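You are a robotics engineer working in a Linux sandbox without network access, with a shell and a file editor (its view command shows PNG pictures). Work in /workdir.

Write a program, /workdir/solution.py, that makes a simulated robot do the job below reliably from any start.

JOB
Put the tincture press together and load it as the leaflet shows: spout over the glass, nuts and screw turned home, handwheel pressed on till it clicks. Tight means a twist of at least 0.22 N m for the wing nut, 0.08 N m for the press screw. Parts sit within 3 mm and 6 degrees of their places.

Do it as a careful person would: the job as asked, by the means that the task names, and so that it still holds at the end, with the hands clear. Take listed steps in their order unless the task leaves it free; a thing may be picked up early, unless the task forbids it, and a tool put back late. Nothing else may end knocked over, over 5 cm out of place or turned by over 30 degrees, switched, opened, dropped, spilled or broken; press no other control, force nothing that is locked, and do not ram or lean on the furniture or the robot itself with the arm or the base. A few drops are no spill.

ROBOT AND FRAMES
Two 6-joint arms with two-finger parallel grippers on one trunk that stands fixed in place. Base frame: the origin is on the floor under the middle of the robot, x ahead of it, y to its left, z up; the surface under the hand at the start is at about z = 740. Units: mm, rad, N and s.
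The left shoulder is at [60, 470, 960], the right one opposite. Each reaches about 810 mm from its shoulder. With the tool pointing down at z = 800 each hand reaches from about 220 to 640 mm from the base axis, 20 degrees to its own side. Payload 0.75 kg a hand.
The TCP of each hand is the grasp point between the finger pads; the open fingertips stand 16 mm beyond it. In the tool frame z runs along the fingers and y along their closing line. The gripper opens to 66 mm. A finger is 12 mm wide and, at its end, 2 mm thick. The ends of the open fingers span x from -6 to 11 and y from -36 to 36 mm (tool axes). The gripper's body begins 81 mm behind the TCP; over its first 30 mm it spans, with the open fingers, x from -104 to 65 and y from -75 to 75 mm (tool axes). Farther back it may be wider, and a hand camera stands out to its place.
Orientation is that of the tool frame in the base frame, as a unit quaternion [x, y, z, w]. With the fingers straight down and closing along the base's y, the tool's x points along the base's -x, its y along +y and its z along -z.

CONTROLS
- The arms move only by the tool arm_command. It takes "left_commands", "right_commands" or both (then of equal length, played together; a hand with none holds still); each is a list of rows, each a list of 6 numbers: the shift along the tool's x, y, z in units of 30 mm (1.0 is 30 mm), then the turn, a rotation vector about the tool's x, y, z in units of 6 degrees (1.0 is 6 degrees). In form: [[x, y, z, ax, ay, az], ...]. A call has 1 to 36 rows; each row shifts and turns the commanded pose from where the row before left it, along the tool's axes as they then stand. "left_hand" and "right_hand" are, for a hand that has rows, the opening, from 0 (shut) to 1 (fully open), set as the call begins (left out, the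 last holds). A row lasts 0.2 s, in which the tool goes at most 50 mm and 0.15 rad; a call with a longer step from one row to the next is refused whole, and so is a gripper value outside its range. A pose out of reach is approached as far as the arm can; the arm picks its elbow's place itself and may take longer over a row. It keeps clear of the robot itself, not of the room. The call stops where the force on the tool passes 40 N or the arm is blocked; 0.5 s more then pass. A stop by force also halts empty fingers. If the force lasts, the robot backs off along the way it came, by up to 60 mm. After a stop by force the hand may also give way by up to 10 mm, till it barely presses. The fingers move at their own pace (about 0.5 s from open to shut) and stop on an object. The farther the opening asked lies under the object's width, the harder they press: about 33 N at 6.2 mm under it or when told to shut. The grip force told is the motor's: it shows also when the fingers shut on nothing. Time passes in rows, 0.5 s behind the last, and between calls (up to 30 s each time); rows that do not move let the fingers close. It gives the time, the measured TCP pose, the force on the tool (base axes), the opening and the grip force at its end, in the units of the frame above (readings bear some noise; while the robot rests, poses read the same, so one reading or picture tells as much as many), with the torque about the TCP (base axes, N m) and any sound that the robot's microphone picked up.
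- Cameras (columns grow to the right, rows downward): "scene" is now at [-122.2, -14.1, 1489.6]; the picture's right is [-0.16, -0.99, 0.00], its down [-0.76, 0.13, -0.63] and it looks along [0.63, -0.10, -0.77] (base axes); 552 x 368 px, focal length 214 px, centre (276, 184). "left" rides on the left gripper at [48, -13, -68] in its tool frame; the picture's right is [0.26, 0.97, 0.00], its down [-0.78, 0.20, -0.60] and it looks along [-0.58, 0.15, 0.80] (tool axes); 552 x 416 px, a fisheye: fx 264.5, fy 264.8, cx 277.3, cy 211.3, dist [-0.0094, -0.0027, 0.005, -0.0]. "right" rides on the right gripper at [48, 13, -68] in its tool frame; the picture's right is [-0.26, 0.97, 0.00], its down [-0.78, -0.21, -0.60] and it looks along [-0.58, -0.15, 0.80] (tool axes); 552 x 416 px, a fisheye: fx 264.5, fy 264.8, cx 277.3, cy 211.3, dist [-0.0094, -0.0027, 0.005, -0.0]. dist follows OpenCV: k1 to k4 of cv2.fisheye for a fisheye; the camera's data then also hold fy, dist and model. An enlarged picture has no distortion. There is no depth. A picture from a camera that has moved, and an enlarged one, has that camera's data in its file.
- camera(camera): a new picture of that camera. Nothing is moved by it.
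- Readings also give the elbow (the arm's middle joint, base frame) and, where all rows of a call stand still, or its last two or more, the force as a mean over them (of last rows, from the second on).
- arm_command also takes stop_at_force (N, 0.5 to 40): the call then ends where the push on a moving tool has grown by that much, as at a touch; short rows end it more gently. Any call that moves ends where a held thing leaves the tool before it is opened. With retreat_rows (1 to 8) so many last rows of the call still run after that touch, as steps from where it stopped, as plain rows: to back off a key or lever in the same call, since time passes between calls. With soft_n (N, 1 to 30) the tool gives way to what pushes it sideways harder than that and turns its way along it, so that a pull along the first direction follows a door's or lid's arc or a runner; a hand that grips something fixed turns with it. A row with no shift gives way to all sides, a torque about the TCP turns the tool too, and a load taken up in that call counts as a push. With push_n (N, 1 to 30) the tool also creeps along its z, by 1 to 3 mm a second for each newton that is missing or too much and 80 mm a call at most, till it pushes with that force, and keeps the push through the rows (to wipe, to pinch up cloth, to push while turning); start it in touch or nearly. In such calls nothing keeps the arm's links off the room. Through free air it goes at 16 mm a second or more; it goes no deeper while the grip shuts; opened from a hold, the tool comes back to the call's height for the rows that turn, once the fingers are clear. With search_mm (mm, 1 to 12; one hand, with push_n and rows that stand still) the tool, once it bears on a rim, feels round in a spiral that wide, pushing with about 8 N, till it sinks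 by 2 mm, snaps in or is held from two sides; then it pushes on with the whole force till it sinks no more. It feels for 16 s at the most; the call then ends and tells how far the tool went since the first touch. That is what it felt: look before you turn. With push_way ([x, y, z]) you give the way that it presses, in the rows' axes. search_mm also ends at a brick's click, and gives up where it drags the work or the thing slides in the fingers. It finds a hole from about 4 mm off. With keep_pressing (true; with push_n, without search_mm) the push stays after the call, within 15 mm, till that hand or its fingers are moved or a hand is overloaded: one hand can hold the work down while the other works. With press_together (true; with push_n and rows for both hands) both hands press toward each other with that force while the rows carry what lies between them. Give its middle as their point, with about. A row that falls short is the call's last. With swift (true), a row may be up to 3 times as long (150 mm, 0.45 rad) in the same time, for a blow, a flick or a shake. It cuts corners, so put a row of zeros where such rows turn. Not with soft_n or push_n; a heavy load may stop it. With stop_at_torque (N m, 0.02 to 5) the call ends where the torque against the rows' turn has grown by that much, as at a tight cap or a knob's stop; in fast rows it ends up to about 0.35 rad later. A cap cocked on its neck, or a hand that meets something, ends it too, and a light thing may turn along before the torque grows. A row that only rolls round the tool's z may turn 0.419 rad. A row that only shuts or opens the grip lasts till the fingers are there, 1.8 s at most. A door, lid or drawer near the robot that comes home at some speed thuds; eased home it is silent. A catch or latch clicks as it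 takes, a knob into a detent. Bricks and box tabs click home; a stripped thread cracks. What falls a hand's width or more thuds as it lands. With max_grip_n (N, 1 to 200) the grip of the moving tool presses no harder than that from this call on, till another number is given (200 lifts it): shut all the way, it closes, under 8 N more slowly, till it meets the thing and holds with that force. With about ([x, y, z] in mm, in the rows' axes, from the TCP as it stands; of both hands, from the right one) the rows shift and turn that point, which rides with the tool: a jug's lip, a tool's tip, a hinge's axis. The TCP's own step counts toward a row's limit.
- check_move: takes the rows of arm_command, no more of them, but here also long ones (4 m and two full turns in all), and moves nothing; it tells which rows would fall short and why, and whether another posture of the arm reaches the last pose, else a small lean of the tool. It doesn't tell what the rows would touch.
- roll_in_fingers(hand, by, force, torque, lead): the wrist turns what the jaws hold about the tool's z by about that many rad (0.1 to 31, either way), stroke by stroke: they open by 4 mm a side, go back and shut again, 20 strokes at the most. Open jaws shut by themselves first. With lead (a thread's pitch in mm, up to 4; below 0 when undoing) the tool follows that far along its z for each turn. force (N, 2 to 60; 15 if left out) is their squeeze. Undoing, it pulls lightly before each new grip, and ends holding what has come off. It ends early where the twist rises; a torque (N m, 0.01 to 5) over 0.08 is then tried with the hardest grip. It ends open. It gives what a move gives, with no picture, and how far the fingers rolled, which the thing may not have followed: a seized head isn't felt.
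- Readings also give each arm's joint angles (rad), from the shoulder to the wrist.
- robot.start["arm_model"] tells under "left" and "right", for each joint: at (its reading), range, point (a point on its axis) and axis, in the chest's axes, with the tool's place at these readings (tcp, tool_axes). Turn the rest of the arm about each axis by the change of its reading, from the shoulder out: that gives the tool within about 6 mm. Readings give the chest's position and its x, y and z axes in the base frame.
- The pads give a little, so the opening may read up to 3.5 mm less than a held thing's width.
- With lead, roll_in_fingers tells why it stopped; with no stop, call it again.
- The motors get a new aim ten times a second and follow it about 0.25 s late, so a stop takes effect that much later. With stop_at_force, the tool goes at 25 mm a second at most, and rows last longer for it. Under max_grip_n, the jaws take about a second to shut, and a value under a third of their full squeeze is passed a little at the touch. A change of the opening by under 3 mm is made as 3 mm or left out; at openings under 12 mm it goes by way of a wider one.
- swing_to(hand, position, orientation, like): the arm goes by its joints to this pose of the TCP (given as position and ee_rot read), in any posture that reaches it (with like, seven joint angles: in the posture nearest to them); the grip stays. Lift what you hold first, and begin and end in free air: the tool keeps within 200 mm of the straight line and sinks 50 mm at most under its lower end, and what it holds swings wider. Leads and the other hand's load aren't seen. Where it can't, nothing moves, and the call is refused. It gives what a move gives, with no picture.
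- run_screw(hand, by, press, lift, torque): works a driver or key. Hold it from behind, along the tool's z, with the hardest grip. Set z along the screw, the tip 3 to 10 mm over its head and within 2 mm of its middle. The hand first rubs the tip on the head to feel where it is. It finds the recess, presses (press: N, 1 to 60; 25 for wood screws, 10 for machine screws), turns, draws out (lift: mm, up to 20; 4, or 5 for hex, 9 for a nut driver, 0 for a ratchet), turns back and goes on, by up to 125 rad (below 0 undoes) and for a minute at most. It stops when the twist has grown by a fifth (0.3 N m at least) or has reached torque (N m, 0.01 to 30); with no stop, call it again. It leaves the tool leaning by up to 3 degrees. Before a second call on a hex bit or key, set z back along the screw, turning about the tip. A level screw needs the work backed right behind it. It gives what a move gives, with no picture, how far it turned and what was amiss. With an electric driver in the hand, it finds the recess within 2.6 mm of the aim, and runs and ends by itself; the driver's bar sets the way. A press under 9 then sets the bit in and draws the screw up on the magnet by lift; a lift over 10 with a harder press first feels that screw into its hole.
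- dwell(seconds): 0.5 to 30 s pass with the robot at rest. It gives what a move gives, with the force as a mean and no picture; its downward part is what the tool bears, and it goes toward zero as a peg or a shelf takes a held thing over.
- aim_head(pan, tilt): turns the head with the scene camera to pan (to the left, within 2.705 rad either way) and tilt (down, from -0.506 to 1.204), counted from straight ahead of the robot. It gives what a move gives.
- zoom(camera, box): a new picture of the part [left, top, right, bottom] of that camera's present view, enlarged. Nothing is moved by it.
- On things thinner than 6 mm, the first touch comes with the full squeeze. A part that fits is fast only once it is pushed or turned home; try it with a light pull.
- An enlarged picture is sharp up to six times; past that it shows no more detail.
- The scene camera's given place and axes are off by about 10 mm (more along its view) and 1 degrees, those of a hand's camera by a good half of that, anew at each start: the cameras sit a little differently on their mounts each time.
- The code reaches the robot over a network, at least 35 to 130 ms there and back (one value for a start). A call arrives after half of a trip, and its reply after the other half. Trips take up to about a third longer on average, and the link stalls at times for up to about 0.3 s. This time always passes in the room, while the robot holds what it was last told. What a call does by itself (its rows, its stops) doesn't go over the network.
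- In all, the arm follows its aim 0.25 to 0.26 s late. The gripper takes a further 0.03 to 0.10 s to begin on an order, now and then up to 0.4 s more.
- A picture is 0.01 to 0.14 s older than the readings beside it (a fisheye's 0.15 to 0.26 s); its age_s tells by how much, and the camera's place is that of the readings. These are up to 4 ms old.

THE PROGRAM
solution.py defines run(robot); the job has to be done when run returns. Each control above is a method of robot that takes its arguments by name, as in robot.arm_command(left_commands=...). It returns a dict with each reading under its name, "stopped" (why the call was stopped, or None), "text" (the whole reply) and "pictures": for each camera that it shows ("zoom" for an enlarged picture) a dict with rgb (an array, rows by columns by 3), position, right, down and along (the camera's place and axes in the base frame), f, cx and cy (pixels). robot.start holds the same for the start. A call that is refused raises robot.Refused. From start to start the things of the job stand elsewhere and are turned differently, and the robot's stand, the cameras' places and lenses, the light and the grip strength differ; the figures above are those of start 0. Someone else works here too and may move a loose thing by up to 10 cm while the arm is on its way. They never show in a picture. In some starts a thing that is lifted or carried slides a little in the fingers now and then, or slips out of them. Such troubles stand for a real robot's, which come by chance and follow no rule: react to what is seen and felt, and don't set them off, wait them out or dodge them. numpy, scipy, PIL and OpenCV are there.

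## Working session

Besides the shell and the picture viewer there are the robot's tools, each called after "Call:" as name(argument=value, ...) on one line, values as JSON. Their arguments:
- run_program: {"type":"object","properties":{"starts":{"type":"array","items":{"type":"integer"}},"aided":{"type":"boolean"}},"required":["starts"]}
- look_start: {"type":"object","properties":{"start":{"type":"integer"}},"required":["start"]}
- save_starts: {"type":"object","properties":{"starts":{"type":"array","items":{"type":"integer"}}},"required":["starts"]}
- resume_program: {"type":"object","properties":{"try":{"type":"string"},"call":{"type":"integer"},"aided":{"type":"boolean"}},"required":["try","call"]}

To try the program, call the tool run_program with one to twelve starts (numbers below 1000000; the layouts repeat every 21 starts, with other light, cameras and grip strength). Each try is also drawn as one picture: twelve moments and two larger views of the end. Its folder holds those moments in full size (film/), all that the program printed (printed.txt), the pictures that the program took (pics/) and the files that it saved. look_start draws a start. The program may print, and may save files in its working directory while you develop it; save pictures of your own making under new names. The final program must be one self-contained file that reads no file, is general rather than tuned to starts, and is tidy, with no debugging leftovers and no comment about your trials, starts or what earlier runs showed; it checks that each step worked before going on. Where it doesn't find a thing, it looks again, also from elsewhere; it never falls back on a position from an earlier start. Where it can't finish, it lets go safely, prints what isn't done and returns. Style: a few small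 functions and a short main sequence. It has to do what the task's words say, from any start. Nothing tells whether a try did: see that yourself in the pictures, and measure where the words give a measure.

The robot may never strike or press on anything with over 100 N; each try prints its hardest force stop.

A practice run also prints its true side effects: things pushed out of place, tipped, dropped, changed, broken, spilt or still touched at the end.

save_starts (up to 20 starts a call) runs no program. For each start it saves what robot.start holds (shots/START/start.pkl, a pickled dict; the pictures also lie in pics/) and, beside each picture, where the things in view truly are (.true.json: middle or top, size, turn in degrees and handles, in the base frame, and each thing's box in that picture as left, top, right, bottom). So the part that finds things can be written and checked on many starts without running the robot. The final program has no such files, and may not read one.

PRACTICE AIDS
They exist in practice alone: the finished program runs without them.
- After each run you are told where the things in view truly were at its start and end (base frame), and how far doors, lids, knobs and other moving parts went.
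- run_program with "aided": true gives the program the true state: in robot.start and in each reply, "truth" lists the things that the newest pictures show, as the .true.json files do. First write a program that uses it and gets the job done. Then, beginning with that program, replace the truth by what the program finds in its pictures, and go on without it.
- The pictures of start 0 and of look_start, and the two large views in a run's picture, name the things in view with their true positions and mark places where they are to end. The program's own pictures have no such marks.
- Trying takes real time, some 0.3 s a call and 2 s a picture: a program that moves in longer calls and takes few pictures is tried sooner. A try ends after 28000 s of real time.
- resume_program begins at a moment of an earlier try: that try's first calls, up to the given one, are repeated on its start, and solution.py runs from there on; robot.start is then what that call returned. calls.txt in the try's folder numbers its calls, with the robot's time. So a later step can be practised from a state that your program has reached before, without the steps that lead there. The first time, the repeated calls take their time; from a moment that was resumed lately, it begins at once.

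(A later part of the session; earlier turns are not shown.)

```bash
cd /workdir && cat src/5_vision.py src/6_room.py
```

```text
# ---------------------------------------------------------------- seeing

class View(Lens):
    """One picture from a hand camera."""

    def __init__(self, arm, picture):
        super().__init__(picture)
        self.arm, self.read, self.gap = arm, arm.read, arm.gap
        self.in_tool = inv(arm.forward(self.read)) @ self.given
        self.rgb = picture["rgb"].astype(np.float32) / 255
        self.blurred, self.maps = {}, {}

    def pose_for(self, offsets, mount_error):
        return self.arm.forward(self.read + offsets) @ twist(mount_error) @ self.in_tool

    @property
    def pose(self):
        return self.pose_for(self.arm.offsets, self.arm.mount_error)

    @property
    def tool(self):
        return self.pose @ inv(self.arm.camera)

    def outline(self, shape, T, others=()):
        """Visible edge points of a shape at T, in its own frame, with their pixels and normals."""
        to_camera = inv(self.pose) @ T
        eye = inv(to_camera)[:3, 3]
        points, along = shape.outline(eye)
        seen = self.arm.clear(self, place(to_camera, points), self.gap) | (shape is OPEN_FINGERS)
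        for other, at in others:
            to_other = inv(at) @ T
            seen &= ~other.hides(place(to_other, points), place(to_other, eye[None])[0], 0.2)
        points, along = points[seen], along[seen]
        pixels = self.project(place(to_camera, points))
        run = self.project(place(to_camera, points + 0.1 * along)) - pixels
        return points, pixels, run[:, ::-1] * [1, -1] / (norm(run, axis=1)[:, None] + 1e-9)

    def scale(self, T):
        return self.focal[0] / norm(T[:3, 3] - self.pose[:3, 3])

    def smooth(self, size):
        if size not in self.blurred:
            self.blurred[size] = cv2.GaussianBlur(np.sqrt(self.rgb + 0.01), (0, 0), 0.7 * size)
        return self.blurred[size]

    def edge_maps(self, spread):
        """For eight directions, how strong an edge lies within `spread` pixels."""
        if spread not in self.maps:
            dx, dy = (cv2.Scharr(self.smooth(1), cv2.CV_32F, *d) / 32 for d in ((1, 0), (0, 1)))
            xx, xy, yy = (np.einsum("ijk,ijk->ij", a, b) for a, b in ((dx, dx), (dx, dy), (dy, dy)))
            maps = []
            for c, s in zip(np.cos(around(16)[:8]), np.sin(around(16)[:8])):
                along = (c * c * xx + 2 * c * s * xy + s * s * yy) / (xx + yy + 1e-9)
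                strength = np.clip(np.sqrt(xx + yy) * 20 - 0.2, 0, 1) * along**4
                strength = cv2.dilate(strength.astype(np.float32), np.ones((spread | 1, spread | 1)))
                maps.append(np.pad(cv2.GaussianBlur(strength, (0, 0), spread / 2)[1:-1, 1:-1], 1))
            self.maps[spread] = np.array(maps)
        return self.maps[spread]

    def edge_merit(self, shape, T, moves, blur, others):
        """For each of the poses T @ moves, how much of the shape's outline the picture shows."""
        points, _, normals = (a[::2] for a in self.outline(shape, T, others))
        maps = self.edge_maps(2 ** int(np.log2(np.clip(blur * self.scale(T), 1, 32)) + 0.5))
        pixels = self.project(place(inv(self.pose) @ T @ moves, points))
        u, v = np.moveaxis(np.clip(pixels + 0.5, 0, self.size - 1).astype(int), -1, 0)
        direction = np.round(np.arctan2(normals[:, 1], normals[:, 0]) * 8 / PI).astype(int) % 8
        return maps[direction, v, u].sum(1)

    def nearest_edges(self, pixels, normals, window):
        """The distance along each normal to the likeliest edge within the window, and whether there is one."""
        size = 2 ** int(np.log2(max(window / 3, 1)))
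        offs = np.arange(-window - size, window + size + 0.01, size / 2)
        across = normals[:, None, ::-1] * [1, -1]
        line = pixels[:, None] + offs[:, None] * normals[:, None]
        colours = sum(sample(self.smooth(size), line + k * size * across) for k in (-1.5, 0, 1.5)) / 3
        slope = norm(gaussian_filter1d(colours, 1.0, axis=1, order=1, mode="nearest"), axis=2) * 1.15
        before, peak, after = slope[:, :-2], slope[:, 1:-1], slope[:, 2:]
        merit = ((peak >= before) & (peak > after)) * np.minimum(peak, 0.06) * np.exp(-1.4 * (offs[1:-1] / window) ** 2)
        best = np.arange(len(pixels)), merit.argmax(1)
        shift = (before[best] - after[best]) / (before[best] - 2 * peak[best] + after[best] - 1e-9)
        return offs[1:-1][best[1]] + size / 4 * np.clip(shift, -1, 1), (merit[best] > 0) & (peak[best] > 0.011)


def sample(image, pixels):
    return cv2.remap(image, pixels.astype(np.float32), None, cv2.INTER_LINEAR, borderMode=cv2.BORDER_REPLICATE)


def search(view, shape, T, modes, others):
    """The mix of the modes (rows of small moves) that best lays the shape on the picture's edges."""
    trials = np.vstack([np.zeros(len(modes)), RANDOM.normal(size=(4000, len(modes)))])
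    for blur in np.geomspace(max(abs(modes[:3, :3]).max() / 2.5, 1), 0.6, 7):
        moves = twist(trials @ modes)
        merit = view.edge_merit(shape, T @ moves[0], inv(moves[0]) @ moves, blur, others)
        best = trials[np.argsort(-merit * np.exp(-0.005 * np.sum(trials**2, 1)))[:30]]
        scatter = RANDOM.multivariate_normal(np.zeros(len(modes)), 0.3 * np.cov(best.T), 1200)
        trials = np.vstack([best, np.tile(best, (40, 1)) + scatter])
    return best[0]


def fit(view, shape, T, doubt, others=(), axes=None, windows=(2, 1.5, 1, 0.6, 0.6)):
    """The pose of a shape that is expected within `doubt` of T, along and about the axes of a frame.

    Gives the pose and the share of the visible edges that were found there.
    """
    axes = inv(T) @ (shape.middle(T) if axes is None else axes)
    modes = np.vstack([untwist(axes @ twist(1e-3 * np.diag(doubt)) @ inv(axes)) / 1e-3, [0, 0, 0, 0, 0, shape.spin]])
    mix, support = search(view, shape, T, modes, others), 0.0
    for window in windows:
        points, pixels, normals = view.outline(shape, T @ twist(mix @ modes), others)
        if len(points) < 8:
            return T, 0.0
        reach = max(window * view.scale(T), 2)
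        offs, found = view.nearest_edges(pixels, normals, reach)
        moved = view.project(place(inv(view.pose) @ T @ twist((mix + 1e-3 * np.eye(len(mix))) @ modes), points))
        rates = np.sum((moved - pixels) * normals, -1) / 1e-3
        weights = found / (1 + (offs / (0.4 * reach)) ** 2) ** 2 / (0.7 * reach) ** 2
        mix = mix + np.linalg.solve(np.eye(len(mix)) + rates * weights @ rates.T, rates @ (weights * offs) - mix)
        support = np.sum(found & (abs(offs) < 0.5 * reach)) / max(len(points), 25)
    return T @ twist(mix @ modes), support


def calibrate(arms, sightings, bases):
    """Find the joint offsets, camera mounts and base poses that explain where the cameras saw the base.

    A sighting is a view, the base's pose in its camera's frame and that pose's number in `bases`.
    """
    def misses(x):
        frames = pose(x[24::3], x[25::3], TABLE, x[26::3]) @ pose(0, AXIS_Y, 100)
        out = []
        for arm, values in zip(arms, x[:24].reshape(2, 12)):
            out.append(values / np.repeat([0.015, 0.04, 6, 0.006], 3))
            out.append((twist(values[6:]) @ arm.mount @ arm.fingers_seen)[:3, 3] / 0.3)
            own = [(v.read, v.in_tool @ seen @ pose(0, AXIS_Y, 100), n) for v, seen, n in sightings if v.arm is arm]
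            if own:
                read, seen, number = map(np.array, zip(*own))
                found = arm.forward(read + values[:6]) @ twist(values[6:]) @ seen
                out.append((untwist(inv(frames[number]) @ found) / np.repeat([0.7, 0.0025], 3)).ravel())
        return np.concatenate(out)

    start = np.concatenate([np.r_[arm.offsets, arm.mount_error] for arm in arms]
                           + [(*T[:2, 3], heading(T)) for T in bases])
    x = least_squares(misses, start, loss="soft_l1", f_scale=2, x_scale="jac", ftol=1e-5).x
    for arm, values in zip(arms, x[:24].reshape(2, 12)):
        arm.offsets, arm.mount_error = values[:6], values[6:]
    bases[:] = pose(x[24::3], x[25::3], TABLE, x[26::3])


# ---------------------------------------------------------------- room to move

CELL, MAP_CORNER, MAP_SIZE = 2.0, np.array([-120, -900]), np.array([560, 900])
MAP_X, MAP_Y = np.indices(MAP_SIZE) * CELL + MAP_CORNER[:, None, None]
MARGINS = np.array([0, 2, 4, 6, 10, 14, 20, 30])
CROWDING = np.array([np.inf, np.inf, 30, 16, 9, 5, 2.5, 1, 0])      # the cost of keeping just so many margins


def cells(points):
    index = np.clip((points[..., :2] - MAP_CORNER) / CELL + 0.5, 0, MAP_SIZE - 1).astype(np.int32)
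    return index[..., 0], index[..., 1]


def footprint(points):
    hull = cv2.convexHull(np.ascontiguousarray(np.transpose(cells(points)[::-1])))
    return cv2.fillConvexPoly(np.zeros(MAP_SIZE, np.uint8), hull, 1) > 0


def widen(image, radius):
    size = 2 * int(radius / CELL) + 1
    return cv2.dilate(image, cv2.getStructuringElement(cv2.MORPH_ELLIPSE, (size, size)))


def lattice(xs, ys, zs, spacing=11):
    """Points all over the two z faces of a box."""
    return np.transpose(mesh(*(np.linspace(a, b, int((b - a) / spacing) + 2) for a, b in (xs, ys)), zs))


FINGER_POINTS = np.vstack([lattice((-2 - 0.35 * back, 10 + 0.3 * back), (0, 2 + 0.33 * back), [FINGERTIP - back])
                           for back in (0, 8, 18, 30, 44, 60)])
HAND_POINTS = np.vstack([lattice((-38, 30), (-77, 77), (-75, -102)), lattice((42, 66), (-28, 28), (-73, -95)),
                         lattice((-116, -45), (-25, 25), (-100, -142)), lattice((-35, 35), (-35, 35), (-150, -220), 24)])
FOREARM_POINTS = np.vstack([circle(42, z, n=8) for z in range(60, 320, 25)])


class Terrain:
    """The heights of what stands on the table, and of what may stand where no table was seen."""

    def __init__(self, things, table):
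        from_shoulder = np.hypot(MAP_X - 60, abs(MAP_Y) - 470)
        height = TABLE + np.select([from_shoulder < 75, from_shoulder < 115, MAP_X < 160], [270, 110, 75], -8)
        height = height.astype(np.float32)
        for shape, T in things:
            for solid in shape.solids:
                corners = place(T, solid.corners)
                covered = footprint(corners)
                if solid.hollow and lean(T) < 0.3:
                    covered &= ~footprint(place(T, solid.hollow.corners))
                height[covered] = np.maximum(height[covered], corners[:, 2].max())
        self.levels = np.stack([widen(height, margin) for margin in MARGINS], -1).astype(np.int16)
        self.unknown = TABLE + np.select([table, abs(MAP_Y) > 630, MAP_X > 260], [-8, 900, 275], -8)
        self.free = cv2.distanceTransform(np.uint8(table & (height < TABLE)), cv2.DIST_L2, 5) * CELL

    def crowding(self, arm, q, opening, load=np.zeros((0, 3)), drop=0):
        """For each set of joint angles, a cost that grows as the arm and its load come near to things."""
        costs, opening = [np.zeros(0)], np.broadcast_to(opening, len(q))
        for first in range(0, len(q), 300):
            some = slice(first, first + 300)
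            tools, fingers = arm.forward(q[some]), FINGER_POINTS + opening[some, None, None] * [0, 0.5, 0]
            body = np.hstack([place(tools, HAND_POINTS), place(arm.elbow(q[some]), FOREARM_POINTS)]) - [0, 0, 6]
            points = np.hstack([body, place(tools, fingers), place(tools, fingers * [1, -1, 1]), place(tools, load)])
            spots, z = cells(points), points[..., 2] - drop
            kept = np.all(z[..., None] > self.levels[spots] - 0.5, 1).sum(1)
            costs.append(CROWDING[kept] + 0.3 * np.sum(z < self.unknown[spots], 1))
        return np.concatenate(costs)

    def route(self, arm, goal, load=np.zeros((0, 3))):
        """Joint angles that lift the tool, swing it over what is in the way and lower it onto the goal."""
        ends, best = (arm.planned, goal), (np.inf, None)
        for level in np.arange(max(T[2, 3] for T in ends), TABLE + 480, 20):
            up, down = (arm.inverse(pose(z=np.linspace(0, level - T[2, 3], 12)) @ T) for T in ends)
            up, down = arm.within_limits(up, arm.plan), arm.within_limits(down, down[0])
            across = np.linspace(up[-1], down[-1], int(abs(up[-1] - down[-1]).max() / 0.04) + 2)
            cost = (min(self.crowding(arm, across, arm.gap, load, 18).max(), 200) + 0.06 * (level - TABLE)
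                    + 0.3 * min(self.crowding(arm, np.vstack([up[2:], down[2:]]), arm.gap, load).max(), 200))
            if cost < best[0]:
                best = cost, np.vstack([up, across, down[::-1]])
            if best[0] < 0.06 * (level + 20 - TABLE):
                break
        return best[1]
```

```bash
cd /workdir && cat src/8_bench.py
```

```text
# ---------------------------------------------------------------- the bench

@dataclass(eq=False)
class Part:
    shape: Shape
    seat: np.ndarray = None     # its place in the base's frame
    entry: float = 0            # how far above the seat it first meets what takes it
    drop: float = 0             # how far above the seat the fingers must let it go
    pitch: float = 0            # of its thread
    twist: float = 0            # at which it is tight, in N m
    pose: np.ndarray = None     # in the room; None while it is lost or in a hand
    mounted: bool = False

    @property
    def corners(self):
        return place(self.pose, self.shape.corners)


class Bench:
    """The arms and all that is known about the table."""

    def __init__(self, robot):
        self.arms = [Arm(robot, name) for name in ("left", "right")]
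        self.base, self.holder = Part(BASE), Part(HOLDER)
        self.parts = [Part(GLASS, pose(0, GLASS_Y, 8), 3), Part(PAN, pose(0, AXIS_Y, 56), 4),
                      Part(DISC, pose(0, AXIS_Y, 60), 10), Part(SLEEVE, pose(0, AXIS_Y, 60), 10),
                      Part(BUNDLE, pose(0, AXIS_Y, 70), 55, 36), Part(PLATE, pose(0, AXIS_Y, 110), 15),
                      Part(BAR, pose(0, AXIS_Y, 175), 34), 
                      *(Part(NUT, pose(x, AXIS_Y, 191), 18, 8, 1.25, 0.22) for x in POSTS),
                      Part(SCREW, pose(0, AXIS_Y, 138), 59, 15, 3, 0.08), Part(WHEEL, pose(0, AXIS_Y, 240), 8, 3)]
        self.bar, self.screw, self.wheel = self.parts[6], self.parts[9], self.parts[10]
        self.table = np.zeros(MAP_SIZE, bool)       # where the table's top has been seen
        self.sightings, self.bases, self.hold = [], [], None

    def things(self, *without):
        return [(part.shape, part.pose) for part in [self.base, self.holder] + self.parts
                if part.pose is not None and part not in without]

    def move_base(self, T):
        """Put the base, and all that is mounted on it, at a newly measured pose."""
        for part in self.parts:
            if part.mounted:
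                part.pose = T @ inv(self.base.pose) @ part.pose
        self.base.pose = T

    def terrain(self, *without):
        return Terrain(self.things(*without), self.table)

    def travel(self, arm, goal, load=np.zeros((0, 3))):
        """Take the tool to a pose in free air; the other arm makes way first."""
        for other in self.arms:
            if other is not arm:
                self.park(other)
        self.swing(arm, goal, load)

    def swing(self, arm, goal, load=np.zeros((0, 3))):
        arm.fly(arm.rows(self.terrain().route(arm, goal, load), 40), 0.6)

    def park(self, arm):
        home = pose(285, -470 * arm.side, 1080, 0, PI)
        if norm(arm.tool[:3, 3] - home[:3, 3]) > 30:
            self.swing(arm, home)

    def vantages(self, arm, point, far, steep, count=3000):
        """Joint angles, with their costs, from which the camera sees a point from the given range of distances."""
        draw = lambda low, high: RANDOM.uniform(low, high, count)
        cameras = (pose(*point, draw(-PI, PI), PI - steep * np.sqrt(draw(0, 1))) @ pose(z=-draw(*far), yaw=draw(-PI, PI))
                   @ pose(pitch=draw(-0.2, 0.2), roll=draw(-0.45, -0.05)))
        q = arm.inverse(cameras @ inv(arm.camera))
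        q = q[arm.allows(q, 0.05)][:600]
        return q, self.terrain().crowding(arm, q, WIDEST, drop=15) + 20 * np.maximum(lean(arm.forward(q) @ pose(pitch=PI)) - 0.9, 0)

    def view_from(self, arm, q, *target):
        self.travel(arm, arm.forward(q))
        return arm.look(*target)

    def find_fingers(self, arm, views):
        """Fix the camera's place on the hand by where it sees the open fingers."""
        seen = [inv(view.pose) @ fit(view, OPEN_FINGERS, view.tool, [6, 4, 7, 0, 0, 0], axes=view.tool)[0] for view in views]
        arm.fingers_seen = np.median(seen, 0)
        arm.mount_error[:3] = -(arm.mount @ arm.fingers_seen)[:3, 3]

    def sight_base(self, arms, count):
        """Look at the base from postures that differ widely, and calibrate the arms on it."""
        views, self.bases = [], self.bases + [self.base.pose]
        for arm in arms:
            used = [view.read for view, _, _ in self.sightings if view.arm is arm] + [arm.read]
            q, costs = self.vantages(arm, self.base.pose[:3, 3] + [0, 0, 80], (260, 480), 1.0, 6000)
            far = norm(arm.forward(q)[:, :3, 3] - self.base.pose[:3, 3], axis=1)
            for _ in range(count):
                novelty = norm((q[:, None] - used) * [1, 1, 1, 1.5, 1.5, 0.5], axis=2).min(1)
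                used.append(q[np.argmax(novelty - far / 300 - costs / 5)])
                views.append(self.view_from(arm, used[-1], BASE, self.base.pose))
        earlier = self.sightings
        for doubt in (1, 0.4):
            self.sightings = list(earlier)
            for view in views:
                T, support = fit(view, BASE, self.bases[-1], doubt * np.array([18, 18, 12, 0.035, 0.035, 0.05]),
                                 windows=(3, 3, 2, 1.5, 1, 1, 1))
                if support > 0.65:
                    self.sightings.append((view, inv(view.pose) @ T, len(self.bases) - 1))
            calibrate(self.arms, self.sightings, self.bases)
        self.base.pose = self.bases[-1]
        return len(self.sightings) - len(earlier)

    def survey_views(self):
        views = []
        for arm in self.arms:
            for x, y in ((300, 480), (520, 420), (560, 120), (300, 130)):
                point = np.array([x, -arm.side * y, TABLE])
                q, costs = self.vantages(arm, point, (340, 460), 0.6)
                cameras = arm.forward(q) @ arm.camera
                costs += (norm(cameras[:, :3, 3] - point, axis=1) / 2 + norm(cameras[:, :2, 3] - point[:2], axis=1)
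                          + 20 * abs(q - arm.joints).max(1) + 400 * cameras[:, 2, 2]) / 20
                views.append(self.view_from(arm, q[costs.argmin()]))
            self.find_fingers(arm, views[-4:])
        return views
```

```bash
cd /workdir && cat src/9_handling.py src/9t_threads.py
```

```text
# ---------------------------------------------------------------- picking and placing

HOVER, RELAY = 45, 25      # the height to look from; the cost of setting a part down on the way
IN_HAND = np.array([2.5, 0.7, 2.5, 0.025, 0.06, 0.02])


def efforts(arm, shape, places, terrain):
    """The cost of holding a shape at each of the places by each of its grasps; infinite where the arm cannot."""
    tools = places[:, None] @ np.array([grasp.tool for grasp in shape.grasps])
    openings = np.broadcast_to([grasp.opening for grasp in shape.grasps], tools.shape[:2])
    tilt, costs = np.arccos(np.clip(-tools[..., 2, 2], -1, 1)), np.full(tools.shape[:2], np.inf)
    q, above = arm.inverse(tools), arm.inverse(pose(z=HOVER + 15) @ tools)
    able = (tilt < 0.95) & arm.allows(q, 0.07) & arm.allows(above, 0.03) & (abs(q - above).max(-1) < 1)
    costs[able] = (12 * tilt[able] + 25 * np.maximum(1.0 - above[able, 2], 0) + 20 * np.maximum(0.65 - q[able, 4], 0)
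                   + terrain.crowding(arm, q[able], openings[able]))
    return costs


def free_spots(shape, terrain, allowed, count):
    """Poses on the table, with room all round, in which a shape can be set down."""
    spots = np.argwhere((terrain.free > shape.radius + 20) & allowed)
    x, y = (spots[RANDOM.integers(len(spots), size=count)] * CELL + MAP_CORNER).T if len(spots) else np.zeros((2, 0))
    rests = np.array(shape.rests)[RANDOM.integers(len(shape.rests), size=len(x))]
    return pose(x, y, TABLE, RANDOM.uniform(-PI, PI, len(x))) @ rests


def plan_carry(bench, part, goals, firm):
    """The first carry on the cheapest way to one of the goals: the arm, the grasp, the place and if it is a goal."""
    shape, terrain = part.shape, bench.terrain(part)
    places = np.concatenate([[part.pose], goals])
    costs = np.array([efforts(arm, shape, places, terrain) for arm in bench.arms])
    costs[:, 1:, [firm and not grasp.firm for grasp in shape.grasps]] = np.inf
    if (costs[:, :1] + costs[:, 1:]).min() > RELAY + 10 and shape is not SCREW:
        shared = np.hypot(MAP_X - 60, abs(MAP_Y) + 470) < 690
        near = np.hypot(MAP_X - part.pose[0, 3], MAP_Y - part.pose[1, 3]) < 200
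        count = 12000 // len(shape.grasps)
        spots = np.concatenate([free_spots(shape, terrain, zone, count // n) for zone, n in ((shared, 1), (near, 2))])
        places = np.concatenate([places, spots])
        costs = np.hstack([costs, [efforts(arm, shape, spots, terrain) for arm in bench.arms]])
    is_goal = np.arange(1, len(places)) <= len(goals)
    to_go = np.where(is_goal, 0, np.inf)
    for _ in range(2):
        holding = (costs[:, 1:] + to_go[:, None]).min(1, keepdims=True)
        to_go = np.where(is_goal, 0, (costs[:, 1:] + holding).min((0, 2)) + RELAY)
    total = costs[:, :1] + costs[:, 1:] + (to_go + norm(places[1:, :3, 3] - part.pose[:3, 3], axis=1) / 100)[:, None]
    if not np.isfinite(total.min()):
        raise Setback(f"no hand can take the {shape.name} there")
    a, n, g = np.unravel_index(total.argmin(), total.shape)
    note("plan", shape.name, bench.arms[a].name, "goal" if is_goal[n] else places[n + 1][:3, 3], "cost %.0f+%.0f+%.0f" % (costs[a, 0, g], costs[a, n + 1, g], to_go[n]), "tilt %.2f" % (PI - lean(part.pose @ shape.grasps[g].tool)))
    return bench.arms[a], shape.grasps[g], places[n + 1], is_goal[n]


def locate(bench, arm, part):
    """Measure where a part lies, from close by; gives how far that is from where it was thought to be."""
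    lying = lean(part.pose) > 0.5
    doubt = [6, 6, 4, 0.015, 0.015, 0.2 * lying]
    T, support = fit(arm.look(part.shape, part.pose), part.shape, part.pose, doubt, bench.things(part))
    note("locate", part.shape.name, "%.2f" % support, (T - part.pose)[:3, 3])
    if support < part.shape.support:
        part.pose = None
        raise Setback(f"the {part.shape.name} is not where it was")
    if lying:   # a nut rocks on its hub, but it is grasped as if it lay level
        T = NUT.middle(T) @ pose(z=-8.5) @ LYING
    shift, part.pose = apart(T, part.pose), T
    return shift


class Hold:
    """A part in a hand."""

    def __init__(self, arm, part, grasp):
        self.arm, self.part, self.grasp, self.shape = arm, part, grasp, part.shape
        shift = (inv(arm.tool) @ part.pose @ grasp.tool)[:3, 3]
        self.in_tool = pose(shift[0], 0, shift[2]) @ inv(grasp.tool)

    @property
    def pose(self):
        return self.arm.tool @ self.in_tool

    @property
    def load(self):
        return place(self.in_tool, self.shape.cloud)

    def check(self):
        """Make sure that the part is still between the fingers and measure how it sits there."""
        arm = self.arm
        if not -6 < arm.gap - self.grasp.width < 3:
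            raise Setback(f"the {self.shape.name} is not between the fingers")
        view = arm.look(self.shape, self.pose)
        T, support = fit(view, self.shape, self.pose, IN_HAND, axes=arm.tool @ pose(z=8))
        note("hand", self.shape.name, "%.2f" % support, "gap", arm.gap, untwist(inv(view.tool) @ T @ self.grasp.tool) * [1, 1, 1, 57.3, 57.3, 57.3])
        if support < self.shape.support - 0.1:
            raise Setback(f"the {self.shape.name} does not sit right in the hand")
        self.in_tool = inv(view.tool) @ T


def approach(bench, arm, part, grasp):
    """Bring the open fingers round a part, aiming by the camera."""
    if abs(arm.gap - grasp.opening) > 3:
        arm.grip(grasp.opening)
    bench.travel(arm, pose(z=HOVER) @ part.pose @ grasp.tool)
    locate(bench, arm, part)
    for _ in range(3):
        tool = part.pose @ grasp.tool
        tips = place(tool, FINGER_POINTS)[:, 2].min()
        arm.settle(pose(z=np.clip(part.corners[:, 2].max() + 6 - tips, 10, HOVER)) @ tool, 1.3)
        if locate(bench, arm, part) < 1.5:
            break
    arm.glide(part.pose @ grasp.tool)
    note("at", untwist(inv(part.pose @ grasp.tool) @ arm.tool) * [1, 1, 1, 57.3, 57.3, 57.3])
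    if arm.tool[2, 3] - arm.planned[2, 3] > 4.5:
        raise Setback(f"the fingers did not get round the {part.shape.name}")


def pick(bench, arm, part, grasp):
    approach(bench, arm, part, grasp)
    arm.grip(0, part.shape.squeeze)
    hold = bench.hold = Hold(arm, part, grasp)
    part.pose = None
    arm.glide(pose(z=HOVER) @ arm.planned, 10)
    hold.check()
    return hold


def let_go(bench, rise=HOVER):
    hold, bench.hold = bench.hold, None
    hold.part.pose = hold.pose
    hold.arm.glide(hold.arm.tool)
    hold.arm.grip(hold.grasp.opening)
    hold.arm.glide(pose(z=rise) @ hold.arm.planned)


def set_down(bench, spot):
    hold = bench.hold
    bench.travel(hold.arm, pose(z=25) @ spot @ inv(hold.in_tool), hold.load)
    hold.check()
    hold.arm.settle(pose(z=12) @ spot @ inv(hold.in_tool), 2)
    hold.arm.glide(pose(z=-5) @ spot @ inv(hold.in_tool), 5)
    note("down", (hold.pose - spot)[:3, 3])
    let_go(bench)
    hold.part.pose = pose(*(hold.part.pose - spot)[:3, 3]) @ spot
    locate(bench, hold.arm, hold.part)


def see_press(bench, arm, others=()):
    """Measure the base's pose from where the hand is."""
    shape, whole = (FRAME, [bench.base, bench.bar]) if bench.bar.mounted else (BASE, [bench.base])
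    view, others = arm.look(shape, bench.base.pose), list(others) + bench.things(*whole)
    T, support = fit(view, shape, bench.base.pose, [4, 4, 3, 0.008, 0.008, 0.02], others, windows=(3, 2, 1.5, 1, 1))
    note("press", "%.2f" % support, untwist(inv(bench.base.pose) @ T) * [1, 1, 1, 57.3, 57.3, 57.3])
    if support < 0.5:
        raise Setback("the base is not where it was")
    bench.move_base(T)


def align(bench, seat, height):
    """Hold the part just over its seat, by what the camera shows of both."""
    hold = bench.hold
    over = lambda z: bench.base.pose @ pose(z=z) @ seat @ inv(hold.in_tool)
    bench.travel(hold.arm, over(height + 14), hold.load)
    for turn in range(4):
        hold.check()
        see_press(bench, hold.arm, [(hold.shape, hold.pose)])
        note("off", untwist(inv(bench.base.pose @ pose(z=height) @ seat) @ hold.pose) * [1, 1, 1, 57.3, 57.3, 57.3])
        if turn and apart(hold.arm.tool, over(height)) < 1.3:
            break
        hold.arm.settle(over(height))
    return over(0)


def insert(bench, seat):
    """Lower the held part into its seat, feeling for the way in if it stands on the edge."""
    hold = bench.hold
    arm, part = hold.arm, hold.part
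    goal = align(bench, seat, part.entry + 4)
    for depth in sorted({max(part.entry - 7, part.drop - 2.5), part.drop - 2.5}, reverse=True):
        arm.glide(pose(z=depth) @ goal, 5)
        note("depth", depth, (arm.tool - goal)[:3, 3], arm.force)
        if arm.tool[2, 3] - goal[2, 3] > max(depth, part.drop) + 2.6:
            arm.send(np.zeros((3, 6)), push_n=6, search_mm=5, push_way=(-arm.tool[2, :3]).tolist())
            note("search", (arm.tool - goal)[:3, 3], arm.force, arm.reply["text"].split("head pan")[-1][:300])
            goal = pose(*(arm.tool - goal)[:2, 3]) @ goal



# ---------------------------------------------------------------- turning and pressing

def upright_grasp(bench, part):
    """The arm and the grasp that put the wrist's last axis on the part's own, with room to roll both ways."""
    options = []
    for arm in bench.arms:
        for grasp, cost in zip(part.shape.grasps, efforts(arm, part.shape, part.pose[None], bench.terrain(part))[0]):
            if grasp.firm and grasp.tool[2, 2] < -0.999:
                tool = pose(*-grasp.tool[:2, 3]) @ grasp.tool
                roll = arm.side * arm.inverse(part.pose @ tool)[5]
                options.append((cost + 20 * abs(roll + 0.3), arm, Grasp(tool, grasp.width, grasp.opening)))
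    cost, arm, grasp = min(options, key=lambda option: option[0])
    if not np.isfinite(cost):
        raise Setback(f"no hand can turn the {part.shape.name}")
    return arm, grasp


def tighten(arm, twist_wanted):
    """Turn on in small steps; whether the wrist's reading reached the wanted twist."""
    for _ in range(30):
        arm.send(np.vstack([arm.roll(0.035), np.zeros((2, 6))]))
        tell(arm, np.eye(4), "more")
        if arm.torque >= twist_wanted:
            return True
    return False


def turn_home(bench, part):
    """Turn a part down its thread in half turns, following its lead, until it is tight."""
    arm, grasp = upright_grasp(bench, part)
    approach(bench, arm, part, grasp)
    to_go = (part.pose - bench.base.pose @ part.seat)[2, 3]
    friction = [0.1]
    note("to go", to_go)
    for stroke in range(int(2 * part.drop / part.pitch) + 8):
        checkpoint(bench, "%s%d" % (part.shape.name, stroke))
        angle = max(2 - arm.side * arm.plan[5], 0.1)
        depth = np.clip(angle / (2 * PI) * part.pitch + (stroke == 0), 0, max(to_go, 0))
        share, to_go = np.linspace(0, 1, 9), to_go - depth
        rows = arm.rows(arm.inverse(arm.planned @ pose(z=share * depth, yaw=share * angle)), turn=0.14)
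        stopped = not arm.send(np.vstack([np.zeros(6), rows]), 0, stop_at_torque=max(part.twist, 0.12))
        tell(arm, bench.base.pose @ part.seat @ grasp.tool, "turn %d" % stroke)
        if stopped: checkpoint(bench, "%s stop" % part.shape.name)
        if stopped and tighten(arm, part.twist + 0.12 + np.median(friction)):
            bench.hold = Hold(arm, part, grasp)
            bench.hold.in_tool = inv(grasp.tool)
            return let_go(bench)
        arm.send(np.vstack([np.zeros(6), arm.roll(-PI)]), grasp.opening)
        friction.append(abs(arm.torque))
    raise Setback(f"the {part.shape.name} does not come tight")
```

```bash
cd /workdir && for f in harness note tell aid x4 x7 x6 x8 data t22 t14; do echo "#### $f"; cat dev/$f.py; done; grep -l -i "drag" dev/*.py; ls runs | head -80
```

```text
#### harness


# ================================================================ development harness
import pickle, time, os, sys
from PIL import Image
np.set_printoptions(precision=2, suppress=True, linewidth=220)
class Logged:
    def __init__(s, robot):
        s.r = robot; s.start = robot.start; s.Refused = robot.Refused; s.log = [('start', {}, s.slim(robot.start))]; s.truth = {}; s.note(robot.start)
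    def slim(s, out):
        return {k: (v if k != 'pictures' else {c: {a: b for a, b in p.items() if a != 'rgb'} for c, p in v.items()}) for k, v in out.items()}
    def note(s, out):
        for t in out.get('truth') or []: s.truth[t['name']] = t
    def __getattr__(s, name):
        def call(**kw):
            out = getattr(s.r, name)(**kw); s.log.append((name, kw, s.slim(out))); s.note(out); return out
        return call
    def save(s): pickle.dump(s.log, open('log.pkl', 'wb'))
#### note

NOTES = []; CHECKS = {}; FIRST = [0]; DEG = np.array([1, 1, 1, 57.3, 57.3, 57.3])
def calls(): return FIRST[0] + len(LOG.log) - 1
def note(*a):
    NOTES.append(' '.join(str(np.round(x, 1)) if isinstance(x, np.ndarray) else str(x) for x in (calls(),) + a))
def snapshot(b):
    h = b.hold
    return dict(call=calls(), table=np.packbits(b.table), bases=list(b.bases),
                arms=[{k: np.copy(v) for k, v in vars(a).items() if k in ('offsets', 'mount_error', 'sag', 'aim', 'plan', 'way', 'fingers_seen')} for a in b.arms],
                parts=[(p.pose, p.mounted) for p in [b.base, b.holder] + b.parts],
                hold=h and (b.arms.index(h.arm), b.parts.index(h.part), h.grasp.__dict__, h.in_tool))
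def checkpoint(b, name): CHECKS[name] = snapshot(b); note('CHECKPOINT', name)
def wrap(body, resume=None):
    """resume: (run folder, checkpoint name or None)"""
    def run(robot):
        global LOG
        t0 = time.time(); LOG = Logged(robot)
        if resume:
            folder = '/workdir/runs/' + resume[0]
            st = pickle.load(open(folder + '/state.pkl', 'rb')); st = st['checks'][resume[1]] if resume[1] else st
            FIRST[0] = st.get('call', 276); origin = pickle.load(open('/workdir/shots/%s/start.pkl' % folder.split('start')[-1], 'rb'))
            now = LOG.start; LOG.start = origin; b = Bench(LOG); LOG.start = now
            for a, d in zip(b.arms, st['arms']): a.take(now if 'left_position' in now else origin); vars(a).update(d)
            for p, (T, m) in zip([b.base, b.holder] + b.parts, st['parts']): p.pose, p.mounted = T, m
            b.table = np.unpackbits(st['table']).reshape(MAP_SIZE) > 0 if 'table' in st else (MAP_Y < 730) & (MAP_Y > -520) & (MAP_X < 640) & (MAP_X > 185)
            b.bases = st.get('bases', [])
            if st.get('hold'):
                a, p, g, T = st['hold']; h = b.hold = Hold.__new__(Hold)
                h.arm, h.part, h.grasp, h.shape, h.in_tool = b.arms[a], b.parts[p], Grasp(**g), b.parts[p].shape, T
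        else: b = Bench(LOG)
        try: body(b, LOG)
        except Exception: import traceback; NOTES.append(traceback.format_exc()); print(NOTES[-1].splitlines()[-1])
        LOG.save(); open('notes.txt', 'w').write('\n'.join(NOTES) + '\n')
        pickle.dump(dict(snapshot(b), checks=CHECKS), open('state.pkl', 'wb'))
        print('real %d' % (time.time() - t0))
    return run
#### tell
def tell(arm, goal, tag):
    t = arm.reply['text']; snd = [l for l in t.splitlines() if any(w in l.lower() for w in ('heard',))]
    note(tag, (arm.tool - goal)[:3, 3], 'roll %.3f aim %.3f' % (arm.side * arm.read[5], arm.side * arm.aim[5]), arm.force, 'tq %.2f' % arm.torque, 'gap', arm.gap, 't', arm.reply['time'], arm.reply['stopped'] or '', *snd)
#### aid

KEY = {'base': BASE, 'glass': GLASS, 'pan': PAN, 'disc': DISC, 'sleeve': SLEEVE, 'bundle': BUNDLE, 'plate': PLATE, 'crossbar': BAR, 'nut': NUT, 'screw': SCREW, 'handwheel': WHEEL, 'holder': HOLDER}
def true_pose(t):
    sh = KEY.get(t['name'].split()[-1]); T = pose(*t['centre'][:2], TABLE, np.radians(t['yaw']))
    if sh is PAN: T = T @ pose(y=18)
    if sh is NUT: T = T @ sh.rests[0]
    if sh is SCREW: T = T @ pose(z=8)
    return sh, T
def fill_truth(bench, robot):
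    seen = []
    for _, _, out in robot.log:
        for t in out.get('truth') or []:
            if not any(u['name'] == t['name'] and (u['name'] != 'wing nut' or norm(np.subtract(u['centre'], t['centre'])) < 20) for u in seen): seen.append(t)
    parts = [bench.base, bench.holder] + bench.parts
    bench.table = (MAP_Y < 730) & (MAP_Y > -520) & (MAP_X < 740) & (MAP_X > 185)
    for t in seen:
        sh, T = true_pose(t)
        for p in parts:
            if p.shape is sh and p.pose is None: p.pose = T; break
        if 'leaflet' in t['name']:
            m = footprint(place(T, rectangle(-t['size'][0] / 2, t['size'][0] / 2, -t['size'][1] / 2, t['size'][1] / 2, 0))); bench.table[widen(m.astype(np.uint8), 10) > 0] = False
    return seen
#### x4
def refresh(b, robot, part):
    arm = b.arms[0]; b.park(arm); b.park(b.arms[1]); out = robot.camera(camera='scene')
    for t in out['truth']:
        sh, T = true_pose(t)
        if sh is part.shape and not any(p.pose is not None and p.shape is sh and norm((p.pose - T)[:2, 3]) < 15 for p in b.parts): part.pose = T
def bring(b, robot, part):
    for attempt in range(5):
        try:
            if part.pose is None: refresh(b, robot, part)
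            seats = part.seat @ pose(yaw=around(part.shape.turns or 24))
            arm, grasp, spot, final = plan_carry(b, part, b.base.pose @ pose(z=part.drop) @ seats, True)
            pick(b, arm, part, grasp)
            if not final: set_down(b, spot); continue
            insert(b, pose(z=-part.drop) @ inv(b.base.pose) @ spot); let_go(b); part.pose = pose(z=-part.drop) @ part.pose
            see_press(b, arm); locate(b, arm, part); part.mounted = True
            note('SEATED', untwist(inv(b.base.pose @ part.seat) @ part.pose) * [1, 1, 1, 57.3, 57.3, 57.3]); return
        except Setback as e:
            note('SETBACK', e)
            if b.hold or 'is not where' not in str(e): raise
@wrap
def run(b, robot):
    b.survey_views(); fill_truth(b, robot); b.sight_base(b.arms, 5)
    for part in b.parts[:7]: bring(b, robot, part)
    b.park(b.arms[0])
#### x7
def bring(b, part):
    for attempt in range(4):
        seats = part.seat @ pose(yaw=around(24))
        arm, grasp, spot, final = plan_carry(b, part, b.base.pose @ pose(z=part.drop) @ seats, True)
        pick(b, arm, part, grasp)
        if final: break
        set_down(b, spot)
    checkpoint(b, part.shape.name + ' held')
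    insert(b, pose(z=-part.drop) @ inv(b.base.pose) @ spot); checkpoint(b, part.shape.name + ' in'); let_go(b)
    see_press(b, arm); locate(b, arm, part); part.mounted = True
    note('SEATED', untwist(inv(b.base.pose @ part.seat) @ part.pose) * DEG); checkpoint(b, part.shape.name + ' seated')
def body(b, robot):
    b.parts[8].pose = pose(396, -93, TABLE, np.radians(169)) @ LYING; locate(b, b.arms[1], b.parts[8]); note(b.parts[8].pose[2, :3] * 57)
    for part in b.parts[8:10]:
        bring(b, part); turn_home(b, part)
        arm = b.arms[0]; see_press(b, arm); locate(b, arm, part); note('HOME', untwist(inv(b.base.pose @ part.seat) @ part.pose) * DEG); checkpoint(b, part.shape.name + ' home')
run = wrap(body, ('023_start14', None))
#### x6
def body(b, robot):
    hold = b.hold; arm, part = hold.arm, hold.part
    axis = b.base.pose @ pose(-75, AXIS_Y, 191, heading(inv(b.base.pose) @ hold.pose)); goal = axis @ pose(z=4 + FINGERTIP, pitch=PI)
    z = (hold.pose - axis)[2, 3]; note('z', z)
    tool = lambda z: axis @ pose(z=z + 4 + FINGERTIP, yaw=heading(inv(axis) @ arm.planned) + PI, pitch=PI)
    arm.grip(52); tell(arm, goal, 'open')
    arm.glide(pose(z=4) @ tool(z)); arm.glide(tool(z)); tell(arm, goal, 'centred')
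    for k in range(20):
        checkpoint(b, 's%d' % k)
        arm.send(np.vstack([np.zeros(6), arm.roll(-PI), arm.rows(arm.inverse(pose(z=-0.625) @ arm.planned))]), 52); tell(arm, goal, 'back')
        ok = arm.send(np.vstack([np.zeros(6), arm.roll(PI, 0.2)]), 0, stop_at_torque=0.25); tell(arm, goal, 'turn %d' % k)
        if not ok: break
    note(arm.reply['text'].split('head pan')[-1][:400])
    checkpoint(b, 'tight')
    for k in range(12):
        arm.send(np.vstack([arm.roll(0.04), np.zeros((2, 6))])); tell(arm, goal, 'more')
    arm.look(place(axis, NUT.corners))
run = wrap(body, ('021_start14', 'pulled'))
#### x8
def body(b, robot):
    arm = b.arms[0]; goal = arm.tool
    for n in range(22):
        arm.send(np.vstack([arm.roll(0.012 if n < 8 else 0.04), np.zeros((2, 6))])); tell(arm, goal, 'more')
run = wrap(body, ('026_start14', 'press screw stop'))
#### data
import sys, pickle, json, glob, os, time
sys.path.insert(0,'/workdir')
import numpy as np, cv2
from PIL import Image
import types
S=types.ModuleType('S'); sys.modules['S']=S
exec(compile(''.join(open(f).read() for f in sorted(glob.glob('/workdir/src/*.py'))),'S','exec'),S.__dict__)
from S import *
np.set_printoptions(precision=2, suppress=True, linewidth=220)
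def picture(f):
    p=json.load(open(f.replace('.png','.json'))); p['rgb']=np.array(Image.open(f).convert('RGB')); return p
class Stub: pass
def load_run(run):
    """arms, views (with .file, .call) of a logged run"""
    log=pickle.load(open(run+'/log.pkl','rb')); r=Stub()
    if log[0][0]=='start': r.start=dict(log[0][2]); log=log[1:]
    else: r.start=pickle.load(open('/workdir/shots/%s/start.pkl'%run.split('start')[-1],'rb'))
    r.start['pictures']={h:picture(f'{run}/pics/000_{h}.png') for h in ('left','right')}
    arms={h:Arm(r,h) for h in ('left','right')}
    files=[f for f in sorted(glob.glob(run+'/pics/*.png')) if '/000_' not in f]; views=[]; k=0
    for i,(name,kw,out) in enumerate(log):
        if 'left_position' in out:
            for a in arms.values(): a.take(out)
        if name in('camera','zoom'):
            if kw['camera']!='scene':
                v=View(arms[kw['camera']],picture(files[k])); v.file=files[k]; v.call=i+1; v.truth=out.get('truth'); views.append(v)
            k+=1
    return arms,views,log
def truths(s):
    T=[]
    for c in ('scene','left','right'):
        for t in json.load(open(f'/workdir/shots/{s}/pics/000_{c}.true.json'))['things']:
            if not any(u['name']==t['name'] and u['centre']==t['centre'] for u in T): T.append(t)
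    return T
KEY={'base':'BASE','glass':'GLASS','pan':'PAN','disc':'DISC','sleeve':'SLEEVE','bundle':'BUNDLE','plate':'PLATE','crossbar':'BAR','nut':'NUT','screw':'SCREW','handwheel':'WHEEL','holder':'HOLDER'}
def true_pose(t):
    k=KEY.get(t['name'].split()[-1])
    if not k: return None,None
    sh=getattr(S,k); T=pose(*t['centre'][:2],TABLE,np.radians(t['yaw']))
    if k=='PAN': T=T@pose(y=18)
    if k=='NUT': T=T@sh.rests[0]
    if k=='SCREW': T=T@pose(z=8)
    return sh,T
def overlay(v,items,scale=1.0,gamma=0.8):
    im=cv2.resize((255*v.rgb**gamma).astype(np.uint8),None,fx=scale,fy=scale,interpolation=cv2.INTER_CUBIC)
    for i,(sh,T) in enumerate(items):
        _,uv,_=v.outline(sh,T,[o for j,o in enumerate(items) if j!=i])
        for u in uv: cv2.circle(im,tuple(np.round(((u+.5)*scale-.5)*16).astype(int).tolist()),18,[(255,0,255),(0,255,0),(0,255,255),(255,255,0)][i%4],-1,cv2.LINE_AA,4)
    return im
def sheet(ims,cols,out='/workdir/pics/a.png'):
    h=max(i.shape[0] for i in ims); w=max(i.shape[1] for i in ims); R=-(-len(ims)//cols); o=np.zeros((R*h,cols*w,3),np.uint8)
    for k,i in enumerate(ims):
        if i.ndim==2: i=np.dstack([i]*3)
        o[k//cols*h:k//cols*h+i.shape[0],k%cols*w:k%cols*w+i.shape[1]]=i
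    Image.fromarray(o).save(out)
STARTS=[0,2,3,4,5,7,9,11,13,14,15,17]
def load_bench(run, check=None):
    st=pickle.load(open('/workdir/runs/%s/state.pkl'%run,'rb')); st=st['checks'][check] if check else st
    r=Stub(); r.start=pickle.load(open('/workdir/shots/%s/start.pkl'%run.split('start')[-1],'rb')); b=Bench(r)
    for a,d in zip(b.arms,st['arms']): vars(a).update(d); a.read=a.plan
    for p,(T,m) in zip([b.base,b.holder]+b.parts,st['parts']): p.pose,p.mounted=T,m
    b.table=np.unpackbits(st['table']).reshape(MAP_SIZE)>0 if 'table' in st else (MAP_Y<730)&(MAP_Y>-520)&(MAP_X<640)&(MAP_X>185)
    return b
S.note=lambda *a: print(*a)
#### t22
from data import *
ims=[]
for s in range(20):
    im=np.full((230,330,3),255,np.uint8); P=lambda p:np.round(np.c_[165-p[:,1]*0.2,215-p[:,0]*0.2-10]*16).astype(np.int32)
    for side in(1,-1):
        c=P(np.array([[60,470*side]]))[0]
        for r in(520,650): cv2.circle(im,tuple(c.tolist()),int(r*.2*16),(200,200,200),1,cv2.LINE_AA,4)
    for t in truths(s):
        sh,T=true_pose(t)
        if sh is None:
            if 'leaflet' in t['name']: cv2.polylines(im,[P(place(pose(*t['centre'][:2],0,np.radians(t['yaw'])),rectangle(-t['size'][0]/2,t['size'][0]/2,-t['size'][1]/2,t['size'][1]/2,0)))],True,(120,120,120),1,cv2.LINE_AA,4)
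            continue
        col={'blue':(60,90,200),'green':(0,150,0),'red':(220,0,0),'pine':(230,160,0),'dark':(0,0,0),'herb':(150,150,0),'clear':(0,200,200)}.get(sh.colour,(150,150,150))
        if sh is NUT: col=(200,0,200)
        cv2.fillConvexPoly(im,cv2.convexHull(P(place(T,sh.corners))),col,cv2.LINE_AA,4)
        if sh is BASE:
            for x in POSTS: cv2.circle(im,tuple(P(place(T,np.array([[x,AXIS_Y,0]])))[0].tolist()),40,(255,255,255),-1,cv2.LINE_AA,4)
    cv2.line(im,(0,205-30),(330,205-30),(0,0,0)); cv2.putText(im,str(s),(4,16),0,.55,(0,0,0),1); ims.append(im[20:190] if 0 else im[:185])
sheet(ims,4)
#### t14
from data import *
import sys
run=sys.argv[1]; n=int(sys.argv[2]); fs=sorted(glob.glob(f'/workdir/runs/{run}/pics/*.png'))[-n:]
sheet([cv2.resize(np.array(Image.open(f).convert('RGB')),None,fx=.6,fy=.6,interpolation=cv2.INTER_AREA) for f in fs],4); print([f.split('/')[-1] for f in fs])
dev/e5.py
dev/e7.py
002_start0
003_start6
004_start15
005_start6
006_start6
007_start6
008_start6
008_start7
008_start8
009_start6
010_start6
011_start6
012_start6
013_start6
014_start0
014_start11
014_start13
014_start14
014_start15
014_start17
014_start2
014_start3
014_start4
014_start5
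014_start7
014_start9
015_start1
015_start14
015_start3
015_start6
016_start1
017_start14
018_start14
019_start14
020_start14
021_start14
022_start14
023_start14
024_start14
025_start14
026_start14
027_start14
028_start14
029_start14
```

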